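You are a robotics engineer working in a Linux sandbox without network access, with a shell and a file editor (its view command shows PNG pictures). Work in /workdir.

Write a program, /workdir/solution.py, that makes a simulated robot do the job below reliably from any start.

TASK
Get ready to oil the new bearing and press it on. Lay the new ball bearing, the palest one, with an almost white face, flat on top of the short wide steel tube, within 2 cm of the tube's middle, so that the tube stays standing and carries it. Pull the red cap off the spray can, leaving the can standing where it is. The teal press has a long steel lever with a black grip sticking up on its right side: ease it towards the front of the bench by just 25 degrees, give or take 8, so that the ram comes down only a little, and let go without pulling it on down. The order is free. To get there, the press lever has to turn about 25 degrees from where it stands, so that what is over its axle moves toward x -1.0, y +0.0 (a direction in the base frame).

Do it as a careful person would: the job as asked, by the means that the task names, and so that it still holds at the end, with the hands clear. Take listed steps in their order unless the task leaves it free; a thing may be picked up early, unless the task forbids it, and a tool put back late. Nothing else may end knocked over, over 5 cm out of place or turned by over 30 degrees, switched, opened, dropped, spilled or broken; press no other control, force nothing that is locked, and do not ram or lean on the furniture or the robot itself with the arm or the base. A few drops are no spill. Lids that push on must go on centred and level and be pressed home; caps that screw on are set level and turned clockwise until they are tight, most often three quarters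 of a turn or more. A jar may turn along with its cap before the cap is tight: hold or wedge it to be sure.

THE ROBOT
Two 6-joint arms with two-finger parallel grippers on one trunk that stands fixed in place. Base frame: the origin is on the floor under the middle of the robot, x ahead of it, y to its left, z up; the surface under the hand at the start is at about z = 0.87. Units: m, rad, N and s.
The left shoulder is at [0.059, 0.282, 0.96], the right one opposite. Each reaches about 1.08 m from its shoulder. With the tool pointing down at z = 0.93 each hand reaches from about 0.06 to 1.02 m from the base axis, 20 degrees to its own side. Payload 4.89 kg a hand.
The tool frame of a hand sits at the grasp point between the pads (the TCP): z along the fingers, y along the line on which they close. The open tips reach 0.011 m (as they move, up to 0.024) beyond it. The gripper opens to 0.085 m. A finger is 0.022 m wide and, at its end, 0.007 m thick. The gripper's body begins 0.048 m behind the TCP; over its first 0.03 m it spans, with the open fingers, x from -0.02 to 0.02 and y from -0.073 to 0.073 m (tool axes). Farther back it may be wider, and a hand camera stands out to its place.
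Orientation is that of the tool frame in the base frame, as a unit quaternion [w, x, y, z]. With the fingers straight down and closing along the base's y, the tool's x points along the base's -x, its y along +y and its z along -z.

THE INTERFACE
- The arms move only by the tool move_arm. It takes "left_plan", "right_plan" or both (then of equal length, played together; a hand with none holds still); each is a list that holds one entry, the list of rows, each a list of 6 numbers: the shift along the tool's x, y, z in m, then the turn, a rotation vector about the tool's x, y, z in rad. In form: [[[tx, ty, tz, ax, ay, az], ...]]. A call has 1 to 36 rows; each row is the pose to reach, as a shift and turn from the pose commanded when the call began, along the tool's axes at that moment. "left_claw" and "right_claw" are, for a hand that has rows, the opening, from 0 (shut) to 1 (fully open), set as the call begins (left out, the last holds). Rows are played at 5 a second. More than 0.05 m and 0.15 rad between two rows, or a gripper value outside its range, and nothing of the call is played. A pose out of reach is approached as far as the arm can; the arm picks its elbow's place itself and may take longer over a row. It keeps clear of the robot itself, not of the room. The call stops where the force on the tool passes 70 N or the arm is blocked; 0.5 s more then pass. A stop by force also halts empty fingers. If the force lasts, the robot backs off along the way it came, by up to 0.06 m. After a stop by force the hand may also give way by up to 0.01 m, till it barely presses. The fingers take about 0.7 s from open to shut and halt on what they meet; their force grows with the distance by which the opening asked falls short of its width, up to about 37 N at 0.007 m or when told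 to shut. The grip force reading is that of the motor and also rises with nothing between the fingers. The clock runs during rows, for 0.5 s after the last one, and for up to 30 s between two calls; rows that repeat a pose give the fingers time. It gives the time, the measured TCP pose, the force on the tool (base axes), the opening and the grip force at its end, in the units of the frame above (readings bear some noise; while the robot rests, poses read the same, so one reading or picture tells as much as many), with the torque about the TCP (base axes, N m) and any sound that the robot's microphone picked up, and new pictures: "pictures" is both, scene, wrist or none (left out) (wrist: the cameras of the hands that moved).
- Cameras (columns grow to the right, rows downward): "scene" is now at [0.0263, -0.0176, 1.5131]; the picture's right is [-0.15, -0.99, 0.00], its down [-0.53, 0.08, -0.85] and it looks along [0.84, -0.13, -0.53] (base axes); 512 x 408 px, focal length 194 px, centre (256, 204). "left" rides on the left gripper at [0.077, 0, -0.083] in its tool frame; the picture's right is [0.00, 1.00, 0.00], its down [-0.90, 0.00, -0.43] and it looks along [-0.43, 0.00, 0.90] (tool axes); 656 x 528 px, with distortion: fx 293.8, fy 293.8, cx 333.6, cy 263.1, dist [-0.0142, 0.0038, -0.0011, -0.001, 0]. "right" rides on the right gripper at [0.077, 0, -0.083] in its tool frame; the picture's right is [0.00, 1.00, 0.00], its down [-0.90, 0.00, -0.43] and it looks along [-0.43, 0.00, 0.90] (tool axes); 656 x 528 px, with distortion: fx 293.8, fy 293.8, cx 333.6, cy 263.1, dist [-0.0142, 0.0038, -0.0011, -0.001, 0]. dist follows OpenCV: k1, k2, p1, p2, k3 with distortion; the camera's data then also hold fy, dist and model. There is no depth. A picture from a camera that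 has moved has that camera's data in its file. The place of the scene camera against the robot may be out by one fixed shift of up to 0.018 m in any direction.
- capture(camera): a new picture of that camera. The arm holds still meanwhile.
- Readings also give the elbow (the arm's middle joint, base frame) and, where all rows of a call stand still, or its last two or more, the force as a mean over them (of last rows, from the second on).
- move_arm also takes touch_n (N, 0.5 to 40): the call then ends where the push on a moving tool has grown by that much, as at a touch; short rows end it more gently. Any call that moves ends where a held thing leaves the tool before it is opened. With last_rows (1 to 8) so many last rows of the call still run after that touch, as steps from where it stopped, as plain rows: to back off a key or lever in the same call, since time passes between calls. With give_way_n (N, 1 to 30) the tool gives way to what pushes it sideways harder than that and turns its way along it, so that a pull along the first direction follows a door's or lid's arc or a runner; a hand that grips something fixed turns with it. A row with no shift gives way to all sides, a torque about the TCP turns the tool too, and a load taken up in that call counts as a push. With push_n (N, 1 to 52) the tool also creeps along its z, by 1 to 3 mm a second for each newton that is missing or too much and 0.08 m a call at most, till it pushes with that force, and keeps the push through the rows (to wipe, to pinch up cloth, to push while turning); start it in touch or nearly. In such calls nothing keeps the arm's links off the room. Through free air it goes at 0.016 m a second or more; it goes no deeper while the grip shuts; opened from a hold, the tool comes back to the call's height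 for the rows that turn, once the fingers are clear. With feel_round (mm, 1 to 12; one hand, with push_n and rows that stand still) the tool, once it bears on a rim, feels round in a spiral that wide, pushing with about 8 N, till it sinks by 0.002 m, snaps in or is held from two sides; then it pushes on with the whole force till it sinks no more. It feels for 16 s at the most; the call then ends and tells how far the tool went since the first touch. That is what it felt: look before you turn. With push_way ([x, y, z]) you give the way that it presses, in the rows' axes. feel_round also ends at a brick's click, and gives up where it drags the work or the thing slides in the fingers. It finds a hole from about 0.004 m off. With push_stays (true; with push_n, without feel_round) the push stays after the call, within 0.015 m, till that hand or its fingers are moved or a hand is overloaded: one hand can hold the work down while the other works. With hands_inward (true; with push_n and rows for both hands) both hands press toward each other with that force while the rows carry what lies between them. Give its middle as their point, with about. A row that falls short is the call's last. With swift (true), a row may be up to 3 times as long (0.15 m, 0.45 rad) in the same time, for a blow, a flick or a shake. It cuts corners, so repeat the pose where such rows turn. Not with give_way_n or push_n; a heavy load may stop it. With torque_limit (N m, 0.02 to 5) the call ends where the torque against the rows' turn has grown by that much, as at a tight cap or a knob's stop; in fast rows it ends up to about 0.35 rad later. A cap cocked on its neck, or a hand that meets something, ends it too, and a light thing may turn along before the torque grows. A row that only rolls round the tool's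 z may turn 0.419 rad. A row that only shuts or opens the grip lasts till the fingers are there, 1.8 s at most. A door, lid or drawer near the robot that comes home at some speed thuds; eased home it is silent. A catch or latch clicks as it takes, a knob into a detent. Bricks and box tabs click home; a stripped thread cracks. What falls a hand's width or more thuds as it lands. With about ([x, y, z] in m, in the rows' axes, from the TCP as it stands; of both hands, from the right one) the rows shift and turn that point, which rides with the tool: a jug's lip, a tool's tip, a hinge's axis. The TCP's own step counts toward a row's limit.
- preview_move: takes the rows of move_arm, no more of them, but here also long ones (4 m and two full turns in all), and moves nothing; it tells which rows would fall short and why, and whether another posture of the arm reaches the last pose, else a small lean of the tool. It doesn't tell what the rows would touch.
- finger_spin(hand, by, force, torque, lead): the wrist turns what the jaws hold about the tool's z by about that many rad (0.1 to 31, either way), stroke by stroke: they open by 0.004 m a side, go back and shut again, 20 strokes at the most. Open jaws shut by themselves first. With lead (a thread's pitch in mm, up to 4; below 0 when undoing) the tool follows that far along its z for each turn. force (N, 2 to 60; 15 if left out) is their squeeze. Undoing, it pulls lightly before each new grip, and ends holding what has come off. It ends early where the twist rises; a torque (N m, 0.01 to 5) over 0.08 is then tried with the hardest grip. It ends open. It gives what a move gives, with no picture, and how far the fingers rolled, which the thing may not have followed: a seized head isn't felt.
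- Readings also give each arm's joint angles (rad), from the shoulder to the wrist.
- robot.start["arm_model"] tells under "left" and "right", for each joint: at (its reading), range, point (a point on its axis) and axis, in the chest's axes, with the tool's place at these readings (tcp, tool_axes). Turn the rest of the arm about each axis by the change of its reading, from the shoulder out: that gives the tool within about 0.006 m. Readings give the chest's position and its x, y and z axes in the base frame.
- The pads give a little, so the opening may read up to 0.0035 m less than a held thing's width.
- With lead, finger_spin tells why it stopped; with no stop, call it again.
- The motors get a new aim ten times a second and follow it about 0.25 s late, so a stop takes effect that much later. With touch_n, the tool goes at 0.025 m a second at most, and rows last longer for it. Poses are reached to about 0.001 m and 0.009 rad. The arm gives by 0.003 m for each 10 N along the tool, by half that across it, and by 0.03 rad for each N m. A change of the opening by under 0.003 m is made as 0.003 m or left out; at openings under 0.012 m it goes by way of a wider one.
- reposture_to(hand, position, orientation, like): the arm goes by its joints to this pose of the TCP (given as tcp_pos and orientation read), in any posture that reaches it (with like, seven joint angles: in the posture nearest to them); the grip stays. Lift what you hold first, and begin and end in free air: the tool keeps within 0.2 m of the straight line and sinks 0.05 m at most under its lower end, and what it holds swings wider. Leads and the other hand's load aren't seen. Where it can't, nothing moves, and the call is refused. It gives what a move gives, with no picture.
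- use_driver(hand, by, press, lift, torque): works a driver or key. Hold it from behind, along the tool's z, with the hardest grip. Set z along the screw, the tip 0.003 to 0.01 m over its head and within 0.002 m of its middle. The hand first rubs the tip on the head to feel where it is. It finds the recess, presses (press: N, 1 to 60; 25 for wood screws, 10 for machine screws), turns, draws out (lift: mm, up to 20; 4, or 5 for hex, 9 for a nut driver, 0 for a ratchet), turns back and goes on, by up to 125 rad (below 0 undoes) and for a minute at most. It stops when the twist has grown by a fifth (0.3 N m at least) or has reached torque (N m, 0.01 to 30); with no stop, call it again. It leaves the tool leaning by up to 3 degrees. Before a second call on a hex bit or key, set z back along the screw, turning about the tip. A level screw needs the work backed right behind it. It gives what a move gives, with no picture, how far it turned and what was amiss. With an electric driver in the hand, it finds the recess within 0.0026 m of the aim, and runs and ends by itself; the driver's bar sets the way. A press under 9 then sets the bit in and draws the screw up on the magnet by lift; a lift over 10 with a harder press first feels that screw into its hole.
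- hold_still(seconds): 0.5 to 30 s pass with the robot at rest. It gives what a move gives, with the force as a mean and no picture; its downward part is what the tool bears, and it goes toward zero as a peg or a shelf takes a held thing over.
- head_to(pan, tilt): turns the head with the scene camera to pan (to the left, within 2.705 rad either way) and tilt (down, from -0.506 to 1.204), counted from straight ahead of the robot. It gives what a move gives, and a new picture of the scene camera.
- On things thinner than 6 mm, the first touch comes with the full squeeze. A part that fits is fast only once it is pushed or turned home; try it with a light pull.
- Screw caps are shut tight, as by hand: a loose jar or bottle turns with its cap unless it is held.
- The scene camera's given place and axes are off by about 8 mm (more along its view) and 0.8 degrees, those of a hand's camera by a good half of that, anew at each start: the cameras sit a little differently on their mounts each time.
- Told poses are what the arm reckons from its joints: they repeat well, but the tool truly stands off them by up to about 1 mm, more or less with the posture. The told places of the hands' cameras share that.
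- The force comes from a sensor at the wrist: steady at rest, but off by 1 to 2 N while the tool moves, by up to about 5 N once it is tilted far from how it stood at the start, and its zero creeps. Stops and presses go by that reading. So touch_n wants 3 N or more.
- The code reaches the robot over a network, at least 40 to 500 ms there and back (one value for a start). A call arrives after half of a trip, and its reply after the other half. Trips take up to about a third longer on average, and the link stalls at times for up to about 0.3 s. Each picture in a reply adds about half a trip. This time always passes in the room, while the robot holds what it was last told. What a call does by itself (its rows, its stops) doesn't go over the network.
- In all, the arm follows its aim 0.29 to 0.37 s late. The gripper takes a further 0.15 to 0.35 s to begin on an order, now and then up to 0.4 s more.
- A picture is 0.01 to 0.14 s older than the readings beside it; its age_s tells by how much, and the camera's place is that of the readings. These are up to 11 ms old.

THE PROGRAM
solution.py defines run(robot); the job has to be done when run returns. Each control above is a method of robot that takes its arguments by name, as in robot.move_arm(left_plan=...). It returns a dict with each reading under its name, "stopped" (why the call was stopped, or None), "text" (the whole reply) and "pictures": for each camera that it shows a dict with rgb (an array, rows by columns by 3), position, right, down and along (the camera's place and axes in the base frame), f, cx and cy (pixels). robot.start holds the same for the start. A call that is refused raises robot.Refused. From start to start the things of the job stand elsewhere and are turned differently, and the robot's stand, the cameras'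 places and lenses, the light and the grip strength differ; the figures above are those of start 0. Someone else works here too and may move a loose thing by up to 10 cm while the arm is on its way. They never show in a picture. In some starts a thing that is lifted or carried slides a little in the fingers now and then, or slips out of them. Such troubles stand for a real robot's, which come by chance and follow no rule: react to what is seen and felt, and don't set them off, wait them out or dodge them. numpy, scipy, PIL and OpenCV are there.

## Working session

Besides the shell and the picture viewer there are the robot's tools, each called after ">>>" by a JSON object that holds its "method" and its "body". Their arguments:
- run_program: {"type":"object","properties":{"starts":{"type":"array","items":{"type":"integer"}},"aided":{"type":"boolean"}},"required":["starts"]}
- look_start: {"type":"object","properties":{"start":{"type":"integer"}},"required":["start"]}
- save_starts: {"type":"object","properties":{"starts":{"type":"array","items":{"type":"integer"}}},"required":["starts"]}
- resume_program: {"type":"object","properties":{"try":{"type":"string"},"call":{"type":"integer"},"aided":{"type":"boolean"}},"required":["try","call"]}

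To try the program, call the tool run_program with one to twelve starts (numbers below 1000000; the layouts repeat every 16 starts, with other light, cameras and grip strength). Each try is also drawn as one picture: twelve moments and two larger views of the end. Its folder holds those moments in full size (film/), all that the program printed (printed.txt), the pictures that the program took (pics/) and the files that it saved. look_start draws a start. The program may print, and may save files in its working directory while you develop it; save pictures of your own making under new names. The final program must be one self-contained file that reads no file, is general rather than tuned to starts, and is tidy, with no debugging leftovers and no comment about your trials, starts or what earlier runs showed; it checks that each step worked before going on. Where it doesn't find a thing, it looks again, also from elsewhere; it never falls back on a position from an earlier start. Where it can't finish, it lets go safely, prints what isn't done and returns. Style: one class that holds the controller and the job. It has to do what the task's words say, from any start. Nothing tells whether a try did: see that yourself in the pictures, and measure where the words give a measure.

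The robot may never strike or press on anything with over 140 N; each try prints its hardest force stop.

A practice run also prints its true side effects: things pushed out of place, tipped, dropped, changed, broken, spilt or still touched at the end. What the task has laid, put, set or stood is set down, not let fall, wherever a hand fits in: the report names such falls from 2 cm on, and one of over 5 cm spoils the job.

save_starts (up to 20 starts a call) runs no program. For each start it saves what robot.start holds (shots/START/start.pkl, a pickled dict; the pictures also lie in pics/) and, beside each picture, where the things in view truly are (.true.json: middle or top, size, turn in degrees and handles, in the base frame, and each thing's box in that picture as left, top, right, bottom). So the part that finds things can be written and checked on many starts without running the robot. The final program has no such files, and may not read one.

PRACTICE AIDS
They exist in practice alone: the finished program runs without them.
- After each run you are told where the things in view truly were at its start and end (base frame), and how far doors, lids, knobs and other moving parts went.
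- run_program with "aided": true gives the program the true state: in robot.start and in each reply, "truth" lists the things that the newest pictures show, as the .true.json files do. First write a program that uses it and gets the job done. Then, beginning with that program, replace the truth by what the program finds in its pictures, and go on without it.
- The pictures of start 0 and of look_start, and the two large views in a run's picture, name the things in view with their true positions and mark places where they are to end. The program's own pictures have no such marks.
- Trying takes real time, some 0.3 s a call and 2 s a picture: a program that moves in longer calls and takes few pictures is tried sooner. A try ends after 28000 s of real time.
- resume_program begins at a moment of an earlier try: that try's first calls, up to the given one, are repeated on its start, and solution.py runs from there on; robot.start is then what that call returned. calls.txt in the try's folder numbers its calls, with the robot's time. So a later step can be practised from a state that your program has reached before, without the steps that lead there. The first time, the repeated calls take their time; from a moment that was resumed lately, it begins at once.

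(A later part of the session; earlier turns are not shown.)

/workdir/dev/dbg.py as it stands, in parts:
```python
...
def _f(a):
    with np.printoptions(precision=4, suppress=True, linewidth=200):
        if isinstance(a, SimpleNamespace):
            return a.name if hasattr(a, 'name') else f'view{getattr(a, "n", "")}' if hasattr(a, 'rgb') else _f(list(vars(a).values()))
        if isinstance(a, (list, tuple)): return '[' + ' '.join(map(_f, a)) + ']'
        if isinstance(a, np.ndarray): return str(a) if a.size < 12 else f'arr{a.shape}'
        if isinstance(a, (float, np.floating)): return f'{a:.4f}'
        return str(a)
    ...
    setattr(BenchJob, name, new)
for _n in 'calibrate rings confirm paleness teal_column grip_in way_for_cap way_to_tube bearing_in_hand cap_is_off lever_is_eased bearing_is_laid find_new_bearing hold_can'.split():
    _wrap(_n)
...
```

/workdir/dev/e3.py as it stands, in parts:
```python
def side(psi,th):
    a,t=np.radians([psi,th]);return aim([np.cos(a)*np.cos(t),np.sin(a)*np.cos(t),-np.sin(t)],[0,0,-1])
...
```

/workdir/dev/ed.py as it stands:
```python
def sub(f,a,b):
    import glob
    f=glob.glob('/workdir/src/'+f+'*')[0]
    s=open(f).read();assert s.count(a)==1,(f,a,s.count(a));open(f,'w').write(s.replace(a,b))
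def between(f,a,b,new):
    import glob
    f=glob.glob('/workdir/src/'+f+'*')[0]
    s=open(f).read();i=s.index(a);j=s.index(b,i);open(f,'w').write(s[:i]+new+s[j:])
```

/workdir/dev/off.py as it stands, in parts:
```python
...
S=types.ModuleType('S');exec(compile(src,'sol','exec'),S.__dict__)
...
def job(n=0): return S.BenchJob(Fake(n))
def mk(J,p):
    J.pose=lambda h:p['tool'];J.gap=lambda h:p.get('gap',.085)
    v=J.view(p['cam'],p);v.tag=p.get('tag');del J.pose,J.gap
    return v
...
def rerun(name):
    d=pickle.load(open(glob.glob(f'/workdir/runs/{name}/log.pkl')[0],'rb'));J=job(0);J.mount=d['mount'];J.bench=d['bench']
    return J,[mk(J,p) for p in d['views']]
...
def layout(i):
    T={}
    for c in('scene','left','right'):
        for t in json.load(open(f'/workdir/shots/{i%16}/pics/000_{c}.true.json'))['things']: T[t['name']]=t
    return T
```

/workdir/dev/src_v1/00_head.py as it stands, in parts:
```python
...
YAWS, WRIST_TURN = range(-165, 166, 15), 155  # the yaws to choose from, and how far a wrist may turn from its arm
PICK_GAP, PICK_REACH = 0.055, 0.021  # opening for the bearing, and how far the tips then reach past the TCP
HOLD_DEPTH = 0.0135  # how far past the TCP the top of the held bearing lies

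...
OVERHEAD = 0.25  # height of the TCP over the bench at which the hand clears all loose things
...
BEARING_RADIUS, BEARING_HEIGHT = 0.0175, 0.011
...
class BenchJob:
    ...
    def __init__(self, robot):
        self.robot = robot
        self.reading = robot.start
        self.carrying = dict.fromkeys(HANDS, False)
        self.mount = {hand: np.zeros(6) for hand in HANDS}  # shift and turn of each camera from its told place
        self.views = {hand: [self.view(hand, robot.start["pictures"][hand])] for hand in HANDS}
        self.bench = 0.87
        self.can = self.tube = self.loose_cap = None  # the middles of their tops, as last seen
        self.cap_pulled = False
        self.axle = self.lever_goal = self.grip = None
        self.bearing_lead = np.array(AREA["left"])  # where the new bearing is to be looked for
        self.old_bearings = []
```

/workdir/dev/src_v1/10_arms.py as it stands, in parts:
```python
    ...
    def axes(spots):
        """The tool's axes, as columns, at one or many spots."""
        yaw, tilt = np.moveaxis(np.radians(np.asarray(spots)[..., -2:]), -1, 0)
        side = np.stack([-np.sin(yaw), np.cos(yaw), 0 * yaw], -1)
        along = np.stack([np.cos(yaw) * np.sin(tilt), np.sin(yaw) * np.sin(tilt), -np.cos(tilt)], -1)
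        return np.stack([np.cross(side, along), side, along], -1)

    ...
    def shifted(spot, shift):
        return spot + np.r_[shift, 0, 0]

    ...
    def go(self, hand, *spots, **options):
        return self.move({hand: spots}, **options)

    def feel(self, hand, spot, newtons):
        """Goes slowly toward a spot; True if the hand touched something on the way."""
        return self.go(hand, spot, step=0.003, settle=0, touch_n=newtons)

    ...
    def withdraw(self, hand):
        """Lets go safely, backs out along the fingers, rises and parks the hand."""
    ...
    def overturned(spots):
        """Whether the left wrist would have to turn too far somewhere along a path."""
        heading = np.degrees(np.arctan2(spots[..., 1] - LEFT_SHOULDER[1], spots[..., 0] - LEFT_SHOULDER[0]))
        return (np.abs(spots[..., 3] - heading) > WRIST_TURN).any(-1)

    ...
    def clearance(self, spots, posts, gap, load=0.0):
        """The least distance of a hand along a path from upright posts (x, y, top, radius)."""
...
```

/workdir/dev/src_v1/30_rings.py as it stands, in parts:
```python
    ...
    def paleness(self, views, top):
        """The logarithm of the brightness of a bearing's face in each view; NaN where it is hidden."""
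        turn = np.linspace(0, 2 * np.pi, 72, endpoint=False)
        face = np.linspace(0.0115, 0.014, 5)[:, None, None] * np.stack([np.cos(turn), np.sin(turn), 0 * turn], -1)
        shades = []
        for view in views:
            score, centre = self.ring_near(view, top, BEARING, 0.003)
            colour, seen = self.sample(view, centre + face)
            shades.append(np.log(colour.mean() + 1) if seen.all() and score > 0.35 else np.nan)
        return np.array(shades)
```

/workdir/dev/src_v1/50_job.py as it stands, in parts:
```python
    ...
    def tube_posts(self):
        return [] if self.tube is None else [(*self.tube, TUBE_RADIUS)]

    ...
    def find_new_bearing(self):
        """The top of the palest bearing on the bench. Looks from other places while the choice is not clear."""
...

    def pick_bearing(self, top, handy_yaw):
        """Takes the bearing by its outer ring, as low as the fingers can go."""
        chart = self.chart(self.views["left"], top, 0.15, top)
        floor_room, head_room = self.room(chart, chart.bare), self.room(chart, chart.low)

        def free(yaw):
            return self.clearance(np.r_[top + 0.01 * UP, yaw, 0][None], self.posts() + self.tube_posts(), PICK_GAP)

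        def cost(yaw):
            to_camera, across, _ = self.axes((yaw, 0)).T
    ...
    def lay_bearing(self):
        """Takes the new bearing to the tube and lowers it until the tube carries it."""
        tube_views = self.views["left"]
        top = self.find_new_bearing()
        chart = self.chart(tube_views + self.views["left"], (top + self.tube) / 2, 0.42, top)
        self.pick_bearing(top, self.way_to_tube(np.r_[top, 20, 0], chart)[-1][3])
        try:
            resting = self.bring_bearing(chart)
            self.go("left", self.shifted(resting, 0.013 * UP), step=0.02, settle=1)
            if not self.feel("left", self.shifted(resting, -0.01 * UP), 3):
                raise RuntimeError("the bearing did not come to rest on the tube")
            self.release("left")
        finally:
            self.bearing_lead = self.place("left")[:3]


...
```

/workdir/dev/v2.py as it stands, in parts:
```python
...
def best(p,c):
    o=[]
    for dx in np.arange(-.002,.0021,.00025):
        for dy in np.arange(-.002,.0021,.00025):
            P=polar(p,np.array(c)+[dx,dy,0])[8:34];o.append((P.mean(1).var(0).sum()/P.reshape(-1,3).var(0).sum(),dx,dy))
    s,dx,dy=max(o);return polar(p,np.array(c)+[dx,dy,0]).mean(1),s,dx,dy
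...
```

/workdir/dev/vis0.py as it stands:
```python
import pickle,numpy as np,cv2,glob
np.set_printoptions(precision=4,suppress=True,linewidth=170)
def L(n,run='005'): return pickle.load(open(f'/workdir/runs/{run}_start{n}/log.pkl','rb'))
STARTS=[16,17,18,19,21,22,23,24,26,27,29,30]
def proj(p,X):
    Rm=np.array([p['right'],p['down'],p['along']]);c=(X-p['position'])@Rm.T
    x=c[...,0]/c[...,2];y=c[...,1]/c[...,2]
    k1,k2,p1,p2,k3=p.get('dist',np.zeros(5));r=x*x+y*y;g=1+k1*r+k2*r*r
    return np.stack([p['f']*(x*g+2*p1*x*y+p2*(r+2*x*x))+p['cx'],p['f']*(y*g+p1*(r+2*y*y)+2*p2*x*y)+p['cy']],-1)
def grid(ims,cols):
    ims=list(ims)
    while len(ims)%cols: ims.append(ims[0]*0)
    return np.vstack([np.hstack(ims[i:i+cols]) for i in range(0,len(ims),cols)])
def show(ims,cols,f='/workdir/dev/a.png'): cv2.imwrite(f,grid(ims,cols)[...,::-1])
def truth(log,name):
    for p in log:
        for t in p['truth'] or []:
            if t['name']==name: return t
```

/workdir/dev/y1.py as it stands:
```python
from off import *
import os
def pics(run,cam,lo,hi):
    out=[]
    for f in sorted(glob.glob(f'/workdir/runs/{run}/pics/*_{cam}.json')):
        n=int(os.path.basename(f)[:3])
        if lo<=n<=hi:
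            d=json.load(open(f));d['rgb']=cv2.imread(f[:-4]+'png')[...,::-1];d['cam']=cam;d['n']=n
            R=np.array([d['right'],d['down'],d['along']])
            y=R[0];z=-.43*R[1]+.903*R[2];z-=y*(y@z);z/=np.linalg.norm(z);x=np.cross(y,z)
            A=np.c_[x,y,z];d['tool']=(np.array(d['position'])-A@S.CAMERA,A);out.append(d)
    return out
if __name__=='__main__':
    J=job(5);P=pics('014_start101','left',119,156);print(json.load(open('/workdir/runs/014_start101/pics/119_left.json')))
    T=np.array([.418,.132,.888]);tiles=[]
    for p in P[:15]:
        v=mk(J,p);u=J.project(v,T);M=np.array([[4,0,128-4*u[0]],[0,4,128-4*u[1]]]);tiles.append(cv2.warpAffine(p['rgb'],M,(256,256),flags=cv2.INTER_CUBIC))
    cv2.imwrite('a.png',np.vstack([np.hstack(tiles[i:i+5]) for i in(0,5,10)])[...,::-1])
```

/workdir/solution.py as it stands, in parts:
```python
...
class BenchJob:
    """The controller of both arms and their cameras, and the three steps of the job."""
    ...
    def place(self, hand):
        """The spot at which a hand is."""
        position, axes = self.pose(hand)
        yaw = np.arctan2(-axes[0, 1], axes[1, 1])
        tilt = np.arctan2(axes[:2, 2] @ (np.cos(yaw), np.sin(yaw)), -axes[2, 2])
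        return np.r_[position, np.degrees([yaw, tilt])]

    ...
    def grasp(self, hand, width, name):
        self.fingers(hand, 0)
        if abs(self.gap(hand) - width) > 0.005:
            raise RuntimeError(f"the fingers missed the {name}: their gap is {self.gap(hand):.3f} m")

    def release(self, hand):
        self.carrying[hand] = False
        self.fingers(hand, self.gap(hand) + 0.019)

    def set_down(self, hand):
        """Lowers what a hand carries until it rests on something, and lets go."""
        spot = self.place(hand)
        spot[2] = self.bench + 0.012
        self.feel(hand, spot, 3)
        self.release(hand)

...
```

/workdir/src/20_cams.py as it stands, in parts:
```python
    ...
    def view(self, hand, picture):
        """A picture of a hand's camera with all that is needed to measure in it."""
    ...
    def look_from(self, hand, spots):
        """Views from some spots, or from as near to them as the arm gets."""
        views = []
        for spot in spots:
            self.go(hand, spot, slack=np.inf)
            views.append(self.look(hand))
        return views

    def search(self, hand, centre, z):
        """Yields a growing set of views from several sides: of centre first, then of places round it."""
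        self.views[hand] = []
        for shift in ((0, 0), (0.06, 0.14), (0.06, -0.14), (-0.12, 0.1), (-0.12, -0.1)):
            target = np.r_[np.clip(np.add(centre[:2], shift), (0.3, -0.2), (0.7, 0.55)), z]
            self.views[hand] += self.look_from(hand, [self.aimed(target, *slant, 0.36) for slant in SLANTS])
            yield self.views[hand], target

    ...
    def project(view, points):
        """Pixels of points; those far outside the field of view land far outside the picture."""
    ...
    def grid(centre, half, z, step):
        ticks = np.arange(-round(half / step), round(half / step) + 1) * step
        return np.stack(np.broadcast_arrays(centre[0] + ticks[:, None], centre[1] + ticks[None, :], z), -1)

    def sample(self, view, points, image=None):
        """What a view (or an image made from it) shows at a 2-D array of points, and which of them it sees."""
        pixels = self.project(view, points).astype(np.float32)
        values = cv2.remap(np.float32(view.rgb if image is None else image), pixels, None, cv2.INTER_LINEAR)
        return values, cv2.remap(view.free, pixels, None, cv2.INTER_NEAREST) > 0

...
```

```bash
cd /workdir/dev; sed -i 's/J.pose=lambda h:p\[.tool.\];J.gap=lambda h:p.get(.gap.,.085)/&/' off.py; cat > y3.py <<'E'
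from off import *
import re
TR={0:(.4,.214,.888,25),1:(.528,.254,.895,-150),2:(.548,.201,.882,0),3:(.525,.272,.895,34),4:(.379,.218,.875,0),5:(.336,.273,.875,0),6:(.472,.208,.875,0),7:(.552,.223,.882,0)}
def load(n):
    J,V=rerun(f'015_start{n}');t=open(f'/workdir/runs/015_start{n}/log.txt').read()
    old=[V[int(k)] for k in re.findall(r'view(\d+)',re.search('EARLIER.*',t)[0])]
    new=[V[int(k)] for k in re.findall(r'   view(\d+)',t.split('REPEAT')[1])[:6]]
    return J,old,new
if __name__=='__main__':
  rows=[]
  for n in(0,1,3,7):
    J,old,new=load(n);pts=J.grid(TR[n],.15,J.bench+.027,.0015);row=[];D=[]
    for a,b in zip(old,new):
        ca,sa=J.sample(a,pts);cb,sb=J.sample(b,pts)
        d=np.log(cv2.GaussianBlur(ca,(0,0),.8)+15)-np.log(cv2.GaussianBlur(cb,(0,0),.8)+15);s=sa&sb
        if s.any(): d-=np.median(d[s],0)
        d=np.abs(d).max(2);D.append(np.where(s,np.clip(d/.25,0,1),np.nan))
        row.append(np.clip(d*500,0,255)*s)
    row.append(np.nan_to_num(np.nanmean(D,0))*255)
    print([(a.at-b.at).round(4) for a,b in zip(old,new)])
    rows.append(np.hstack(row))
  cv2.imwrite('a.png',np.uint8(np.vstack(rows)))
E
python y3.py 2>&1 | grep -v Warn
```

```text
[array([ 0.0006,  0.0001, -0.0006]), array([ 0.0004, -0.0002,  0.0002]), array([ 0.0001, -0.0009,  0.0002]), array([-0.0004,  0.0003, -0.0003]), array([ 0.0005, -0.0001,  0.0001]), array([-0.0006, -0.0008, -0.0004])]
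[array([ 0.0009, -0.0001,  0.0004]), array([-0.0002,  0.0002, -0.0001]), array([-0.0002, -0.0004,  0.0009]), array([0.0002, 0.0006, 0.0009]), array([0.0006, 0.0002, 0.0006]), array([-0.0015, -0.0006, -0.0013])]
[array([-0.0004,  0.0008,  0.0013]), array([-0.0001, -0.0011,  0.001 ]), array([ 0.0006,  0.0011, -0.0003]), array([-0.0005,  0.0012,  0.0005]), array([-0.0009, -0.0002,  0.0004]), array([ 0.0004,  0.001 , -0.0007])]
[array([0.0006, 0.0004, 0.0003]), array([ 0.0009, -0.0004, -0.0006]), array([-0.0022, -0.0012, -0.0005]), array([ 0.0006,  0.    , -0.001 ]), array([ 0.0016, -0.0003,  0.0003]), array([-0.0003, -0.0003, -0.0005])]
```

View /workdir/dev/a.png

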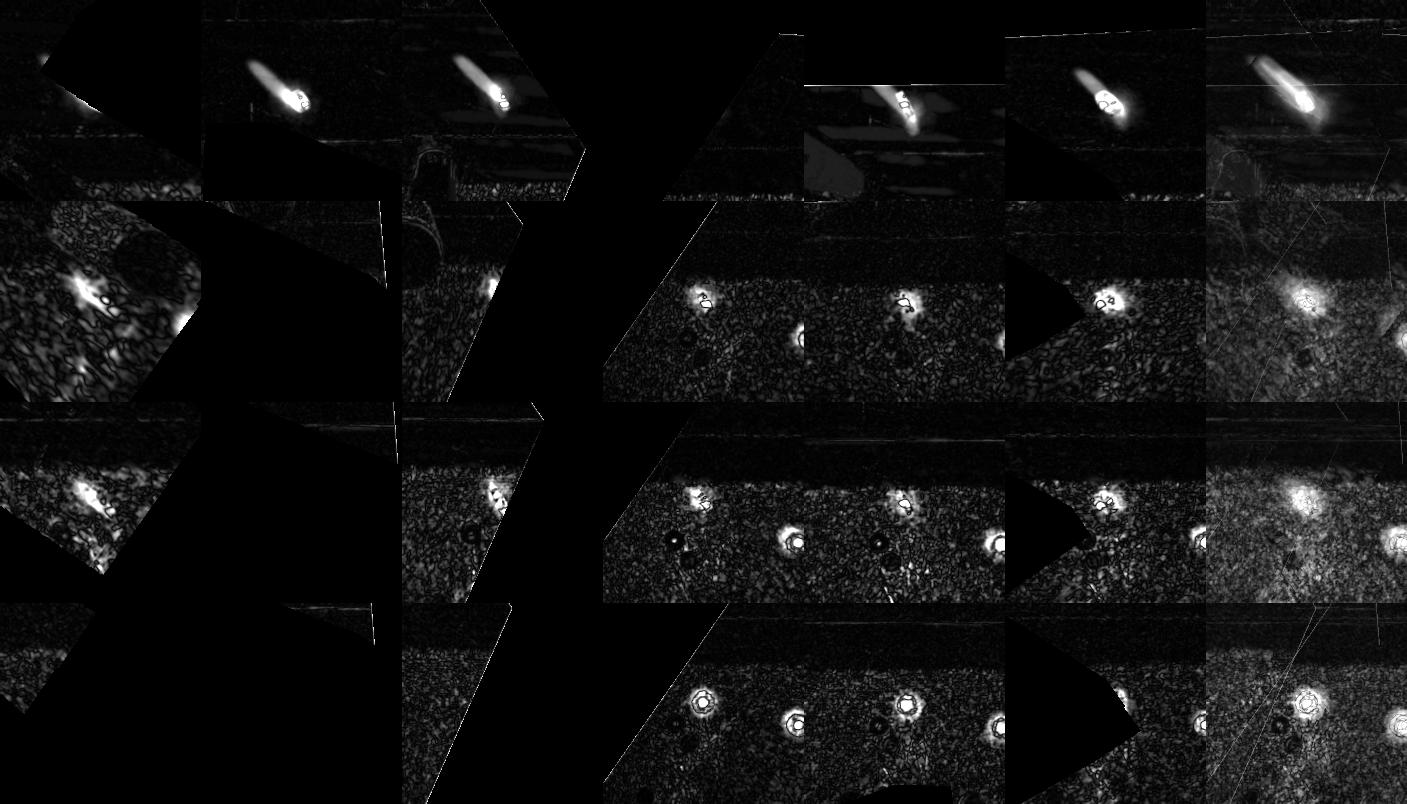

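```bash
cd /workdir/dev; cat > y4.py <<'E'
from y3 import *
from y1 import pics
R,H,UP=S.BEARING_RADIUS,S.BEARING_HEIGHT,S.UP
def field(v,sig=.6,eps=.03):
    l=np.log(cv2.GaussianBlur(v.rgb,(0,0),sig)+15);gy,gx=np.gradient(l,axis=(0,1))
    g=(gx+1j*gy);t=(g*g).mean(2)/((np.abs(g)**2).mean(2)+eps**2)
    return np.dstack([t.real,t.imag])
def score(J,views,F,mid,h,n=20):
    along,axis=np.array([np.cos(h),np.sin(h),0]),np.array([-np.sin(h),np.cos(h),0])
    a=np.tile(np.linspace(0,2*np.pi,n,endpoint=False),2)[:,None];side=np.repeat([1,-1],n)[:,None]*axis
    out=np.cos(a)*along+np.sin(a)*UP;tan=np.cross(out,axis)
    pts=mid[:,None]+R*out+H/2*side;tot=0;cnt=0
    for v,f in zip(views,F):
        val,seen=J.sample(v,pts,f);d=(J.project(v,pts+.0005*tan)-J.project(v,pts))@(1,1j)
        to=v.at-mid;w=np.abs(d)*seen*((to@out.T>0)|(to@side.T>0))
        tot=tot-(w*((val@(1,1j))*np.exp(-2j*np.angle(d))).real).sum(1);cnt=cnt+w.sum(1)
    return tot/np.maximum(cnt,1e-6),cnt
def cases():
    for n in range(8):
        J,old,new=load(n);_,V=rerun(f'015_start{n}');yield n,J,old,V[-3:],TR[n]
    J=job(5);yield 101,J,[mk(J,p) for p in pics('014_start101','left',90,102)],[mk(J,p) for p in pics('014_start101','left',126,131)],(.418,.132,.888,5)
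if __name__=='__main__':
  for n,J,old,views,T in cases():
    t=time.time();F=[field(v) for v in views];best=[]
    for z in(0,S.CLOTH):
        P=J.grid(T,.16,J.bench+R+z,.002).reshape(-1,3)
        for h in np.arange(0,180,15):
            s,c=score(J,views,F,P,np.radians(h));s=np.where(c>12,s,0);near=np.linalg.norm(P[:,:2]-T[:2],axis=1)<.012;far=np.linalg.norm(P[:,:2]-T[:2],axis=1)>.03
            best.append((s[near].max(),h,z,P[near][s[near].argmax()],c[near].mean(),s[far].max(),P[far][s[far].argmax()]))
    a=max(best,key=lambda b:b[0]);b=max(best,key=lambda b:b[5]);print(n,T,'near %.2f'%a[0],a[1:3],a[3],int(a[4]),'far %.2f'%b[5],b[6],'%.0fs'%(time.time()-t),flush=True)
E
python y4.py
```

```text
0 (0.4, 0.214, 0.888, 25) near 0.40 (np.int64(30), 0) [0.402 0.214 0.888] 26 far 0.51 [0.318 0.246 0.888] 18s
1 (0.528, 0.254, 0.895, -150) near 0.28 (np.int64(90), 0) [0.532  0.262  0.8875] 26 far 0.60 [0.412  0.19   0.8875] 18s
2 (0.548, 0.201, 0.882, 0) near 0.42 (np.int64(90), 0) [0.552  0.201  0.8883] 23 far 0.49 [0.686  0.137  0.8953] 19s
3 (0.525, 0.272, 0.895, 34) near 0.25 (np.int64(120), 0.007) [0.521  0.264  0.8943] 26 far 0.63 [0.411  0.17   0.8873] 19s
4 (0.379, 0.218, 0.875, 0) near 0.23 (np.int64(165), 0) [0.377  0.216  0.8882] 27 far 0.46 [0.269  0.262  0.8882] 19s
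5 (0.336, 0.273, 0.875, 0) near 0.10 (np.int64(60), 0.007) [0.326  0.271  0.8946] 27 far 0.49 [0.27   0.251  0.8876] 18s
6 (0.472, 0.208, 0.875, 0) near 0.23 (np.int64(165), 0) [0.474  0.204  0.8876] 27 far 0.54 [0.462  0.296  0.8876] 19s
7 (0.552, 0.223, 0.882, 0) near 0.19 (np.int64(60), 0.007) [0.552  0.231  0.8954] 26 far 0.57 [0.41   0.123  0.8884] 18s
101 (0.418, 0.132, 0.888, 5) near 0.22 (np.int64(75), 0) [0.412  0.128  0.8875] 26 far 0.46 [0.418  0.288  0.8875] 18s
```

```bash
cd /workdir/dev; cat > y5.py <<'E'
from y4 import *
rows=[]
for n,J,old,views,T in cases():
    if n not in(0,1,3): continue
    h=np.radians(T[3]);row=[]
    along,axis=np.array([np.cos(h),np.sin(h),0]),np.array([-np.sin(h),np.cos(h),0])
    a=np.tile(np.linspace(0,2*np.pi,20,endpoint=False),2)[:,None];side=np.repeat([1,-1],20)[:,None]*axis
    pts=np.array(T[:3])+R*(np.cos(a)*along+np.sin(a)*UP)+H/2*side
    for v in views:
        u=J.project(v,np.array(T[:3]));M=np.array([[4,0,110-4*u[0]],[0,4,110-4*u[1]]]);im=cv2.warpAffine(np.uint8(v.rgb),M,(220,220),flags=cv2.INTER_CUBIC);im2=im.copy()
        for q in J.project(v,pts): cv2.circle(im2,tuple(int(round(c)) for c in M@np.r_[q,1]),1,(255,0,0),-1)
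        row+=[im,im2]
    rows.append(np.hstack(row))
cv2.imwrite('a.png',np.vstack(rows)[...,::-1])
E
python y5.py
```

```text
(no output)
```

View /workdir/dev/a.png

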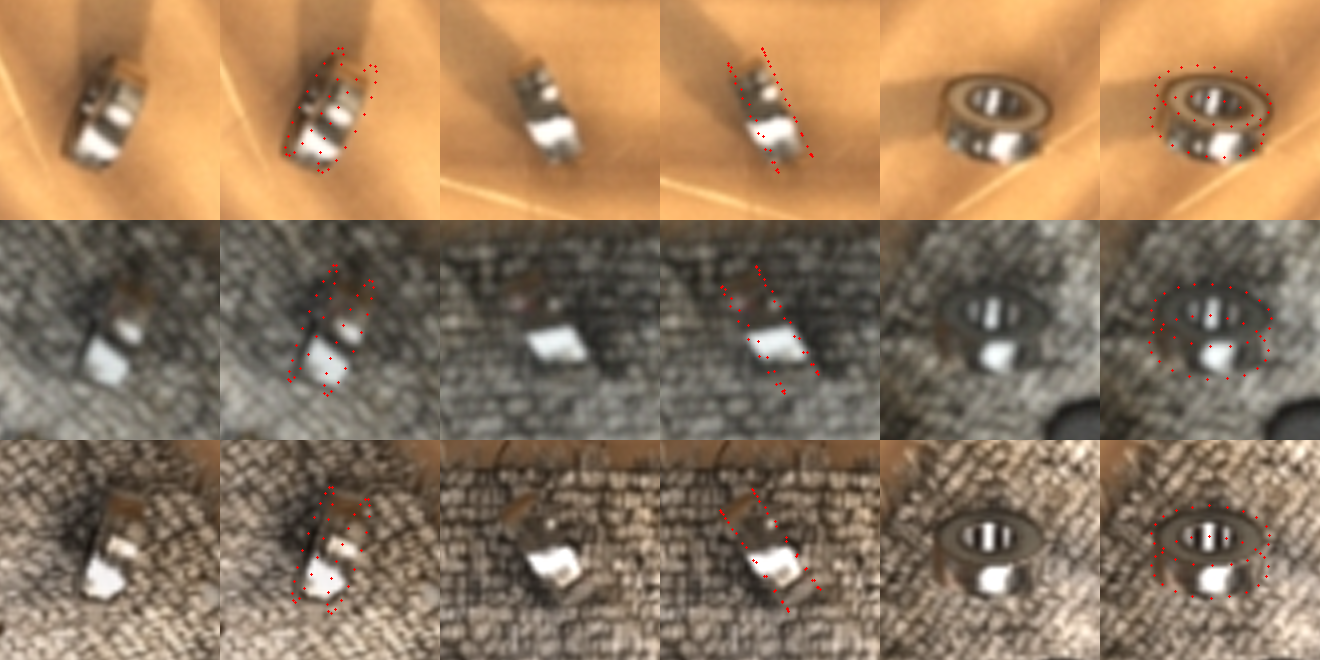

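```bash
cd /workdir/dev; cat > y6.py <<'E'
from y4 import *
G=lambda im,s:cv2.GaussianBlur(im,(0,0),s)
def change(J,a,b,pts):
    (ca,sa),(cb,sb)=J.sample(a,pts),J.sample(b,pts)
    la,lb=[np.log(G(c,.7)+20) for c in(ca,cb)]
    fa,fb=la-G(la,3),lb-G(lb,3)
    d=G(((fa-fb)**2).mean(2),1.5);e=G((fa**2+fb**2).mean(2),1.5)
    s=cv2.erode(np.uint8(sa&sb),np.ones((9,9),np.uint8))>0
    return np.where(s,np.clip(d/(e+.002),0,1),np.nan)
def cases2():
    for n in range(8):
        J,old,new=load(n);yield n,J,old,new,TR[n]
    J=job(5);yield 101,J,[mk(J,p) for p in pics('014_start101','left',90,95)]*2,[mk(J,p) for p in pics('014_start101','left',119,124)]*2,(.418,.132,.888,5)
if __name__=='__main__':
  rows=[]
  for n,J,old,new,T in cases2():
    if n not in(0,1,3,7,101): continue
    pts=J.grid(T,.09,J.bench+.022,.001);D=[change(J,a,b,pts) for a,b in zip(old,new)]
    rows.append(np.hstack([np.nan_to_num(d,nan=.15)*255 for d in D+[np.nanmean(D,0)]]))
  cv2.imwrite('a.png',np.uint8(np.vstack(rows)))
E
python y6.py 2>&1 | grep -v Warn
```

```text
(no output)
```

View /workdir/dev/a.png

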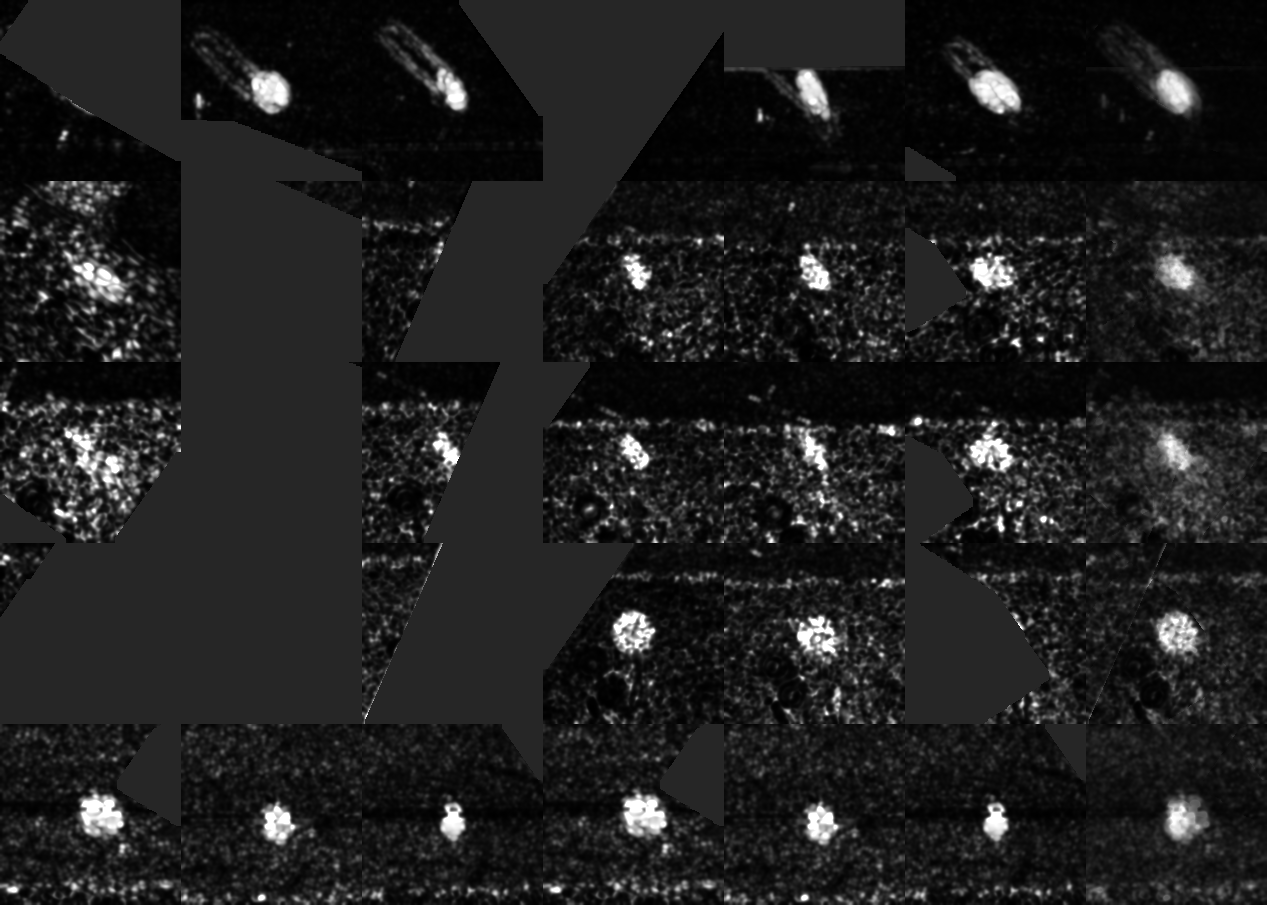

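```bash
cd /workdir/dev; cat > y7.py <<'E'
from y6 import *
def fit(J,old,new,c,step=.001,lvl=.024):
    pts=J.grid(c,.42,J.bench+lvl,step);D=np.array([change(J,a,b,pts) for a,b in zip(old,new)])
    D=np.array([G(np.nan_to_num(d,nan=1),1) for d in D])+np.isnan(D)*9
    hull=np.where((D<5).sum(0)>1,D.min(0),0).astype(np.float32)
    off=J.grid((0,0),.03,0,step)@(1,1j,0);out=[]
    for h in range(0,180,10):
        o=off*np.exp(-1j*np.radians(h));u,v=np.abs(o.real),np.abs(o.imag)
        core=(u<.014)&(v<.006);ring=(u<.028)&(v<.018)&((u>.023)|(v>.011));side=(u<.014)&(v>.011)&(v<.018)
        out.append(cv2.filter2D(hull,-1,np.float32(core/core.sum()-side/side.sum())))
    return pts,hull,np.array(out)
if __name__=='__main__':
  rows=[]
  for n,J,old,new,T in cases2():
    t=time.time();pts,hull,sc=fit(J,old,new,(.45,.2));b=sc.max(0);res=[]
    for _ in range(3):
        i,j=np.unravel_index(b.argmax(),b.shape);k=sc[:,i,j].argmax();res.append('%.2f an %.2f %s h%d'%(b[i,j],b[i,j]-sc[(k+9)%18,i,j],pts[i,j,:2].round(3),10*k));cv2.circle(b,(int(j),int(i)),35,-1,-1)
    print(n,T,res,'%.1fs'%(time.time()-t));rows.append(cv2.resize(hull,(420,420),interpolation=cv2.INTER_AREA)*255)
  cv2.imwrite('a.png',np.uint8(np.vstack([np.hstack(rows[i:i+3]) for i in(0,3,6)])))
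E
python y7.py 2>&1 | grep -v Warn
```

```text
0 (0.4, 0.214, 0.888, 25) ['0.72 an 0.62 [0.399 0.213] h30', '0.39 an 0.29 [0.632 0.373] h40', '0.14 an 0.08 [0.766 0.223] h90'] 1.5s
1 (0.528, 0.254, 0.895, -150) ['0.55 an 0.35 [0.529 0.257] h40', '0.45 an 0.14 [0.585 0.421] h30', '0.16 an 0.10 [0.062 0.339] h160'] 1.5s
2 (0.548, 0.201, 0.882, 0) ['0.45 an 0.36 [0.576 0.358] h0', '0.37 an 0.18 [0.805 0.16 ] h0', '0.36 an 0.21 [0.625 0.322] h60'] 1.4s
3 (0.525, 0.272, 0.895, 34) ['0.49 an 0.39 [0.522 0.269] h40', '0.36 an 0.09 [0.589 0.42 ] h110', '0.24 an 0.25 [0.758 0.478] h0'] 1.5s
4 (0.379, 0.218, 0.875, 0) ['0.33 an 0.23 [0.38  0.216] h0', '0.22 an 0.16 [0.131 0.218] h110', '0.20 an 0.13 [0.079 0.303] h110'] 1.5s
5 (0.336, 0.273, 0.875, 0) ['0.40 an 0.18 [0.585 0.367] h10', '0.36 an 0.25 [0.761 0.328] h0', '0.18 an 0.16 [0.744 0.36 ] h0'] 1.5s
6 (0.472, 0.208, 0.875, 0) ['0.45 an 0.19 [0.632 0.366] h140', '0.14 an 0.13 [ 0.793 -0.053] h40', '0.13 an 0.12 [0.831 0.308] h120'] 1.5s
7 (0.552, 0.223, 0.882, 0) ['0.33 an 0.17 [0.592 0.369] h90', '0.33 an 0.12 [0.559 0.216] h50', '0.17 an 0.14 [0.093 0.203] h130'] 1.5s
101 (0.418, 0.132, 0.888, 5) ['0.65 an 0.36 [0.423 0.133] h0', '0.44 an 0.36 [0.594 0.382] h50', '0.40 an 0.26 [0.77  0.349] h0'] 1.4s
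```

View /workdir/dev/a.png

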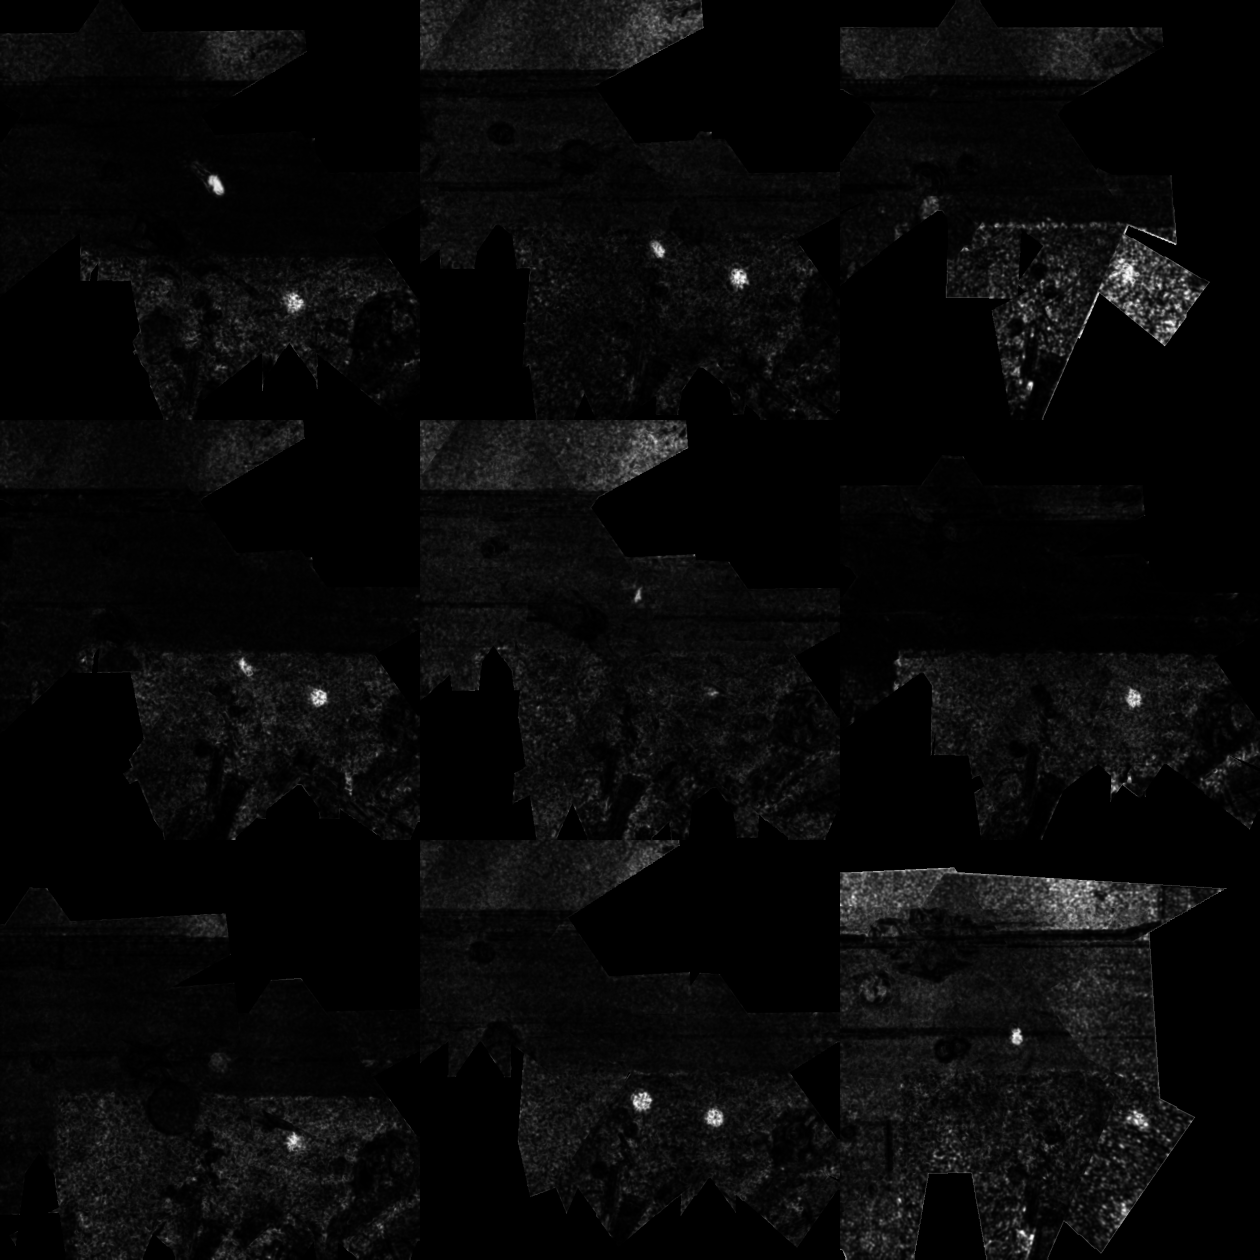

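```bash
cd /workdir/dev; python - <<'E'
from ed import *
sub('00','''HOLD_DEPTH = 0.0135''','''SHUT_REACH = 0.024  # how far the shut tips reach past the TCP
HOLD_DEPTH = 0.0135''')
sub('00','''        self.old_bearings = []
''','''        self.old_bearings = []
        self.before_pick = None  # the views and the chart of the bench as it was, and where the bearing lay
''')
sub('30','''        return np.array(shades)
''','''        return np.array(shades)

    def change(self, before, after, points):
        """How far two views from one spot differ at a grid of points, from 0 to 1, shadows aside; NaN if hidden."""
        def blurred(image, width):
            return cv2.GaussianBlur(image, (0, 0), width)
        (old, seen), (new, seen_again) = self.sample(before, points), self.sample(after, points)
        old, new = (np.log(blurred(colour, 0.5) + 20) for colour in (old, new))
        old, new = old - blurred(old, 2), new - blurred(new, 2)
        share = blurred(((new - old) ** 2).mean(2), 1) / (blurred((new ** 2 + old ** 2).mean(2), 1) + 0.002)
        return np.where(cv2.erode(np.uint8(seen & seen_again), np.ones((7, 7), np.uint8)), share.clip(0, 1), np.nan)

    def standing_bearing(self, before, views):
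        """Where a bearing on its rim has newly appeared, and which way it would roll (degrees); or None."""
        points = before.chart.points + BEARING_RADIUS * UP
        changes = np.array([self.change(*pair, points) for pair in zip(before.views, views)])
        solid = np.where(np.isfinite(changes).sum(0) > 1, np.nan_to_num(changes, nan=1).min(0), 0)
        offsets = self.grid((0, 0), 0.03, 0, points[1, 0, 0] - points[0, 0, 0]) @ (1, 1j, 0)
        headings, scores = range(0, 180, 15), []
        for heading in headings:
            local = offsets * np.exp(-1j * np.radians(heading))
            strips = [(np.abs(local.real) < 0.014) & (np.abs(local.imag - y) < 0.005) for y in (0, -0.015, 0.015)]
            rim, *sides = (cv2.filter2D(solid, -1, strip / strip.sum()) for strip in strips)
            scores.append(rim - np.max(sides, 0))
        was_open = self.room(before.chart, before.chart.low)(points) > 0.005
        scores = np.array(scores) * was_open * (np.linalg.norm(points - before.top, axis=2) > 0.03)
        best, i, j = np.unravel_index(scores.argmax(), scores.shape)
        return (points[i, j], headings[best]) if scores.max() > 0.3 else None
''')
sub('50','''    def pick_bearing(self, top, handy_yaw):
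''','''    def tip_bearing_flat(self):
        """Looks whether a bearing that slipped stands on its rim, and if so tips it over where there is room."""
        before = self.before_pick
        found = self.standing_bearing(before, self.look_from("left", [view.spot for view in before.views]))
        if found is None:
            return
        middle, heading = found
        room, posts = self.room(before.chart, before.chart.bare), self.posts() + self.tube_posts()
        options = []
        for push in np.outer((1, -1), self.axes((heading, 0))[:, 1]):
            landing = middle + 0.025 * push
            for yaw in (yaw for yaw in YAWS if (yaw - heading) % 90 == 0):
                at_rim = np.r_[middle[:2], self.bench + 0.026 + SHUT_REACH, yaw, 0]
                stroke = np.array([self.shifted(at_rim, distance * push) for distance in (-0.03, 0.008)])
                free = self.clearance(stroke, posts, 0)
                comfort = 5 * min(free, 0.02) + min(room(landing), 0.05) + 0.005 * ((yaw - heading) % 180 == 0)
                if free > -0.005 and not self.overturned(stroke):
                    options.append((comfort, *stroke, landing))
        if options:
            _, start, end, self.bearing_lead = max(options, key=lambda option: option[0])
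            self.go("left", np.r_[start[:2], self.bench + OVERHEAD, start[3:]], left_claw=0.0)
            self.go("left", self.shifted(start, 0.04 * UP))
            if self.feel("left", start, 4) or self.feel("left", end, 4):
                raise RuntimeError("the fingers met something beside the standing bearing")
            self.withdraw("left")

    def pick_bearing(self, top, handy_yaw):
''')
sub('50','''        top = self.find_new_bearing()
        chart = self.chart(tube_views + self.views["left"], (top + self.tube) / 2, 0.42, top)
''','''        if self.before_pick:
            self.tip_bearing_flat()
        top = self.find_new_bearing()
        views = tube_views + self.views["left"]
        chart = self.chart(views, (top + self.tube) / 2, 0.42, top)
        self.before_pick = SimpleNamespace(views=views, chart=chart, top=top)
''')
E
awk 'length>120{print FILENAME": "FNR": "length}' ../src/*.py
cat > y8.py <<'E'
from y6 import *
import types
for n,J,old,new,T in cases2():
    lay=layout(n if n<16 else n%16);top=np.array(lay['new bearing']['middle'])+(0,0,.0055);tube=np.array(lay['wide drift tube']['middle'])
    J.can=np.array(lay['penetrating oil can']['middle'])+(0,0,.095)
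    t=time.time();b=types.SimpleNamespace(views=old,top=top,chart=J.chart(old,(top+tube)/2,.42,top))
    keep={}
    def tr(f,e,a):
        if f.f_code.co_name!='standing_bearing': return None
        if e=='return': keep.update(f.f_locals)
        return tr
    sys.settrace(tr);r=J.standing_bearing(b,new);sys.settrace(None)
    s=keep['scores'].max(0);far=np.linalg.norm(keep['points'][...,:2]-T[:2],axis=2)>.03
    print(n,T,r,'near %.2f far %.2f'%(s[~far].max(),s[far].max()),'%.1fs'%(time.time()-t))
E
python y8.py 2>&1 | grep -v Warn
```

```text
Traceback (most recent call last):
  File "/workdir/dev/y8.py", line 4, in <module>
    lay=layout(n if n<16 else n%16);top=np.array(lay['new bearing']['middle'])+(0,0,.0055);tube=np.array(lay['wide drift tube']['middle'])
                                                 ~~~~~~~~~~~~~~~~~~^^^^^^^^^^
KeyError: 'middle'
```

```bash
cd /workdir/dev; python -c "
from off import *
print(layout(0)['new bearing'])"; sed -i "s/\['middle'\]/['pos']/g" y8.py; python y8.py 2>&1 | grep -v Warn
```

```text
{'name': 'new bearing', 'centre': [0.637, 0.37, 0.882], 'size': [0.035, 0.035, 0.011], 'yaw': -120.0, 'tilt': 0, 'foot_top_z': [0.877, 0.888]}
Traceback (most recent call last):
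  File "/workdir/dev/y8.py", line 4, in <module>
    lay=layout(n if n<16 else n%16);top=np.array(lay['new bearing']['pos'])+(0,0,.0055);tube=np.array(lay['wide drift tube']['pos'])
                                                 ~~~~~~~~~~~~~~~~~~^^^^^^^
KeyError: 'pos'
```

```bash
cd /workdir/dev; sed -i "s/\['pos'\]/['centre']/g" y8.py; python y8.py 2>&1 | grep -v Warn
```

```text
0 (0.4, 0.214, 0.888, 25) (array([0.4   , 0.2125, 0.895 ]), 30) near 0.70 far 0.11 1.9s
1 (0.528, 0.254, 0.895, -150) (array([0.5295, 0.2565, 0.8945]), 30) near 0.53 far 0.09 1.9s
2 (0.548, 0.201, 0.882, 0) (array([0.682 , 0.442 , 0.8953]), 30) near 0.09 far 0.31 1.9s
3 (0.525, 0.272, 0.895, 34) (array([0.522 , 0.269 , 0.8943]), 30) near 0.48 far 0.09 1.8s
4 (0.379, 0.218, 0.875, 0) None near 0.30 far 0.10 1.8s
5 (0.336, 0.273, 0.875, 0) None near 0.01 far 0.18 1.9s
6 (0.472, 0.208, 0.875, 0) None near 0.06 far 0.09 1.8s
7 (0.552, 0.223, 0.882, 0) None near 0.26 far 0.10 1.9s
101 (0.418, 0.132, 0.888, 5) (array([0.424 , 0.134 , 0.8945]), 0) near 0.60 far 0.18 1.9s
```

```bash
cd /workdir/dev; python - <<'E'
from ed import *
sub('30','scores.max() > 0.3 else','scores.max() > 0.33 else')
E
sed -i "s/find_new_bearing hold_can'/find_new_bearing hold_can standing_bearing'/" dbg.py
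python - <<'E'
s=open('dbg.py').read()
s=s.replace("if hasattr(a, 'rgb') else _f(list(vars(a).values()))","if hasattr(a, 'rgb') else 'ns' if hasattr(a, 'chart') else _f(list(vars(a).values()))")
open('dbg.py','w').write(s)
E
cat > x4.py <<'E'

# staged test: stand the bearing on its rim, or lean it on the cloth's edge, then report it lost
_done = set()
def _stage(self, chart, _old=BenchJob.bring_bearing):
    if 'staged' in _done: return _old(self, chart)
    _done.add('staged')
    rng = np.random.default_rng()
    here = self.place("left"); b = self.bench
    rows = chart.points[:, 0, 0]; j = np.abs(chart.points[0, :, 1] - 0.3).argmin()
    edge = rows[(chart.wood[:, j - 30:j + 30].mean(1) > 0.6) & (rows < here[0])].max() - 0.003
    kind = rng.choice(_KINDS)
    self.go("left", self.shifted(here, 0.05 * UP), np.r_[edge - 0.06, 0.33, b + 0.07, here[3], 0])
    if kind == 'edge':
        at = np.array([edge - rng.uniform(0.002, 0.01), rng.uniform(0.25, 0.35)])
        self.go("left", np.r_[at, b + 0.05, 0, 0])
        self.feel("left", np.r_[at, b + 0.012, 0, 0], 3)
    else:
        mid = np.array([edge - 0.07, 0.33])
        if kind == 'wood': at, yaw = np.array([rng.uniform(0.36, edge - 0.04), rng.uniform(0.22, 0.3)]), rng.uniform(50, 120)
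        else: at, yaw = np.array([edge + rng.uniform(0.025, 0.04), rng.uniform(0.25, 0.33)]), rng.uniform(85, 120)
        self.go("left", np.r_[mid, b + 0.07, yaw, 0], np.r_[mid, b + 0.04, yaw, 0])
        self.set_down("left")
        self.go("left", np.r_[mid, b + 0.05, yaw, 0], np.r_[mid, b + 0.05, yaw, 25], np.r_[mid, b + 0.04, yaw, 25])
        self.feel("left", np.r_[mid, b + 0.015, yaw, 25], 3)
        self.go("left", np.r_[mid, self.place("left")[2] + 0.003, yaw, 25])
        self.grasp("left", 0.035, "bearing")
        self.go("left", np.r_[mid, b + 0.08, yaw, 25], np.r_[mid, b + 0.1, yaw, -65], np.r_[at, b + 0.08, yaw, -65], np.r_[at, b + 0.045, yaw, -65])
        self.feel("left", np.r_[at, b + 0.012, yaw, -65], 3)
    self.release("left")
    print('TEST: staged', kind, self.place("left").round(3))
    raise RuntimeError("staged")
BenchJob.bring_bearing = _stage
def _capoff(self, _old=BenchJob.cap_is_off):
    _old(self); return True
BenchJob.cap_is_off = _capoff
BenchJob.lever_is_eased = lambda self: True
_KINDS = ['wood', 'wood', 'cloth', 'edge', 'edge']
E
cd ..; cat src/*.py dev/dbg.py dev/x4.py > solution.py
```

```text
(no output)
```

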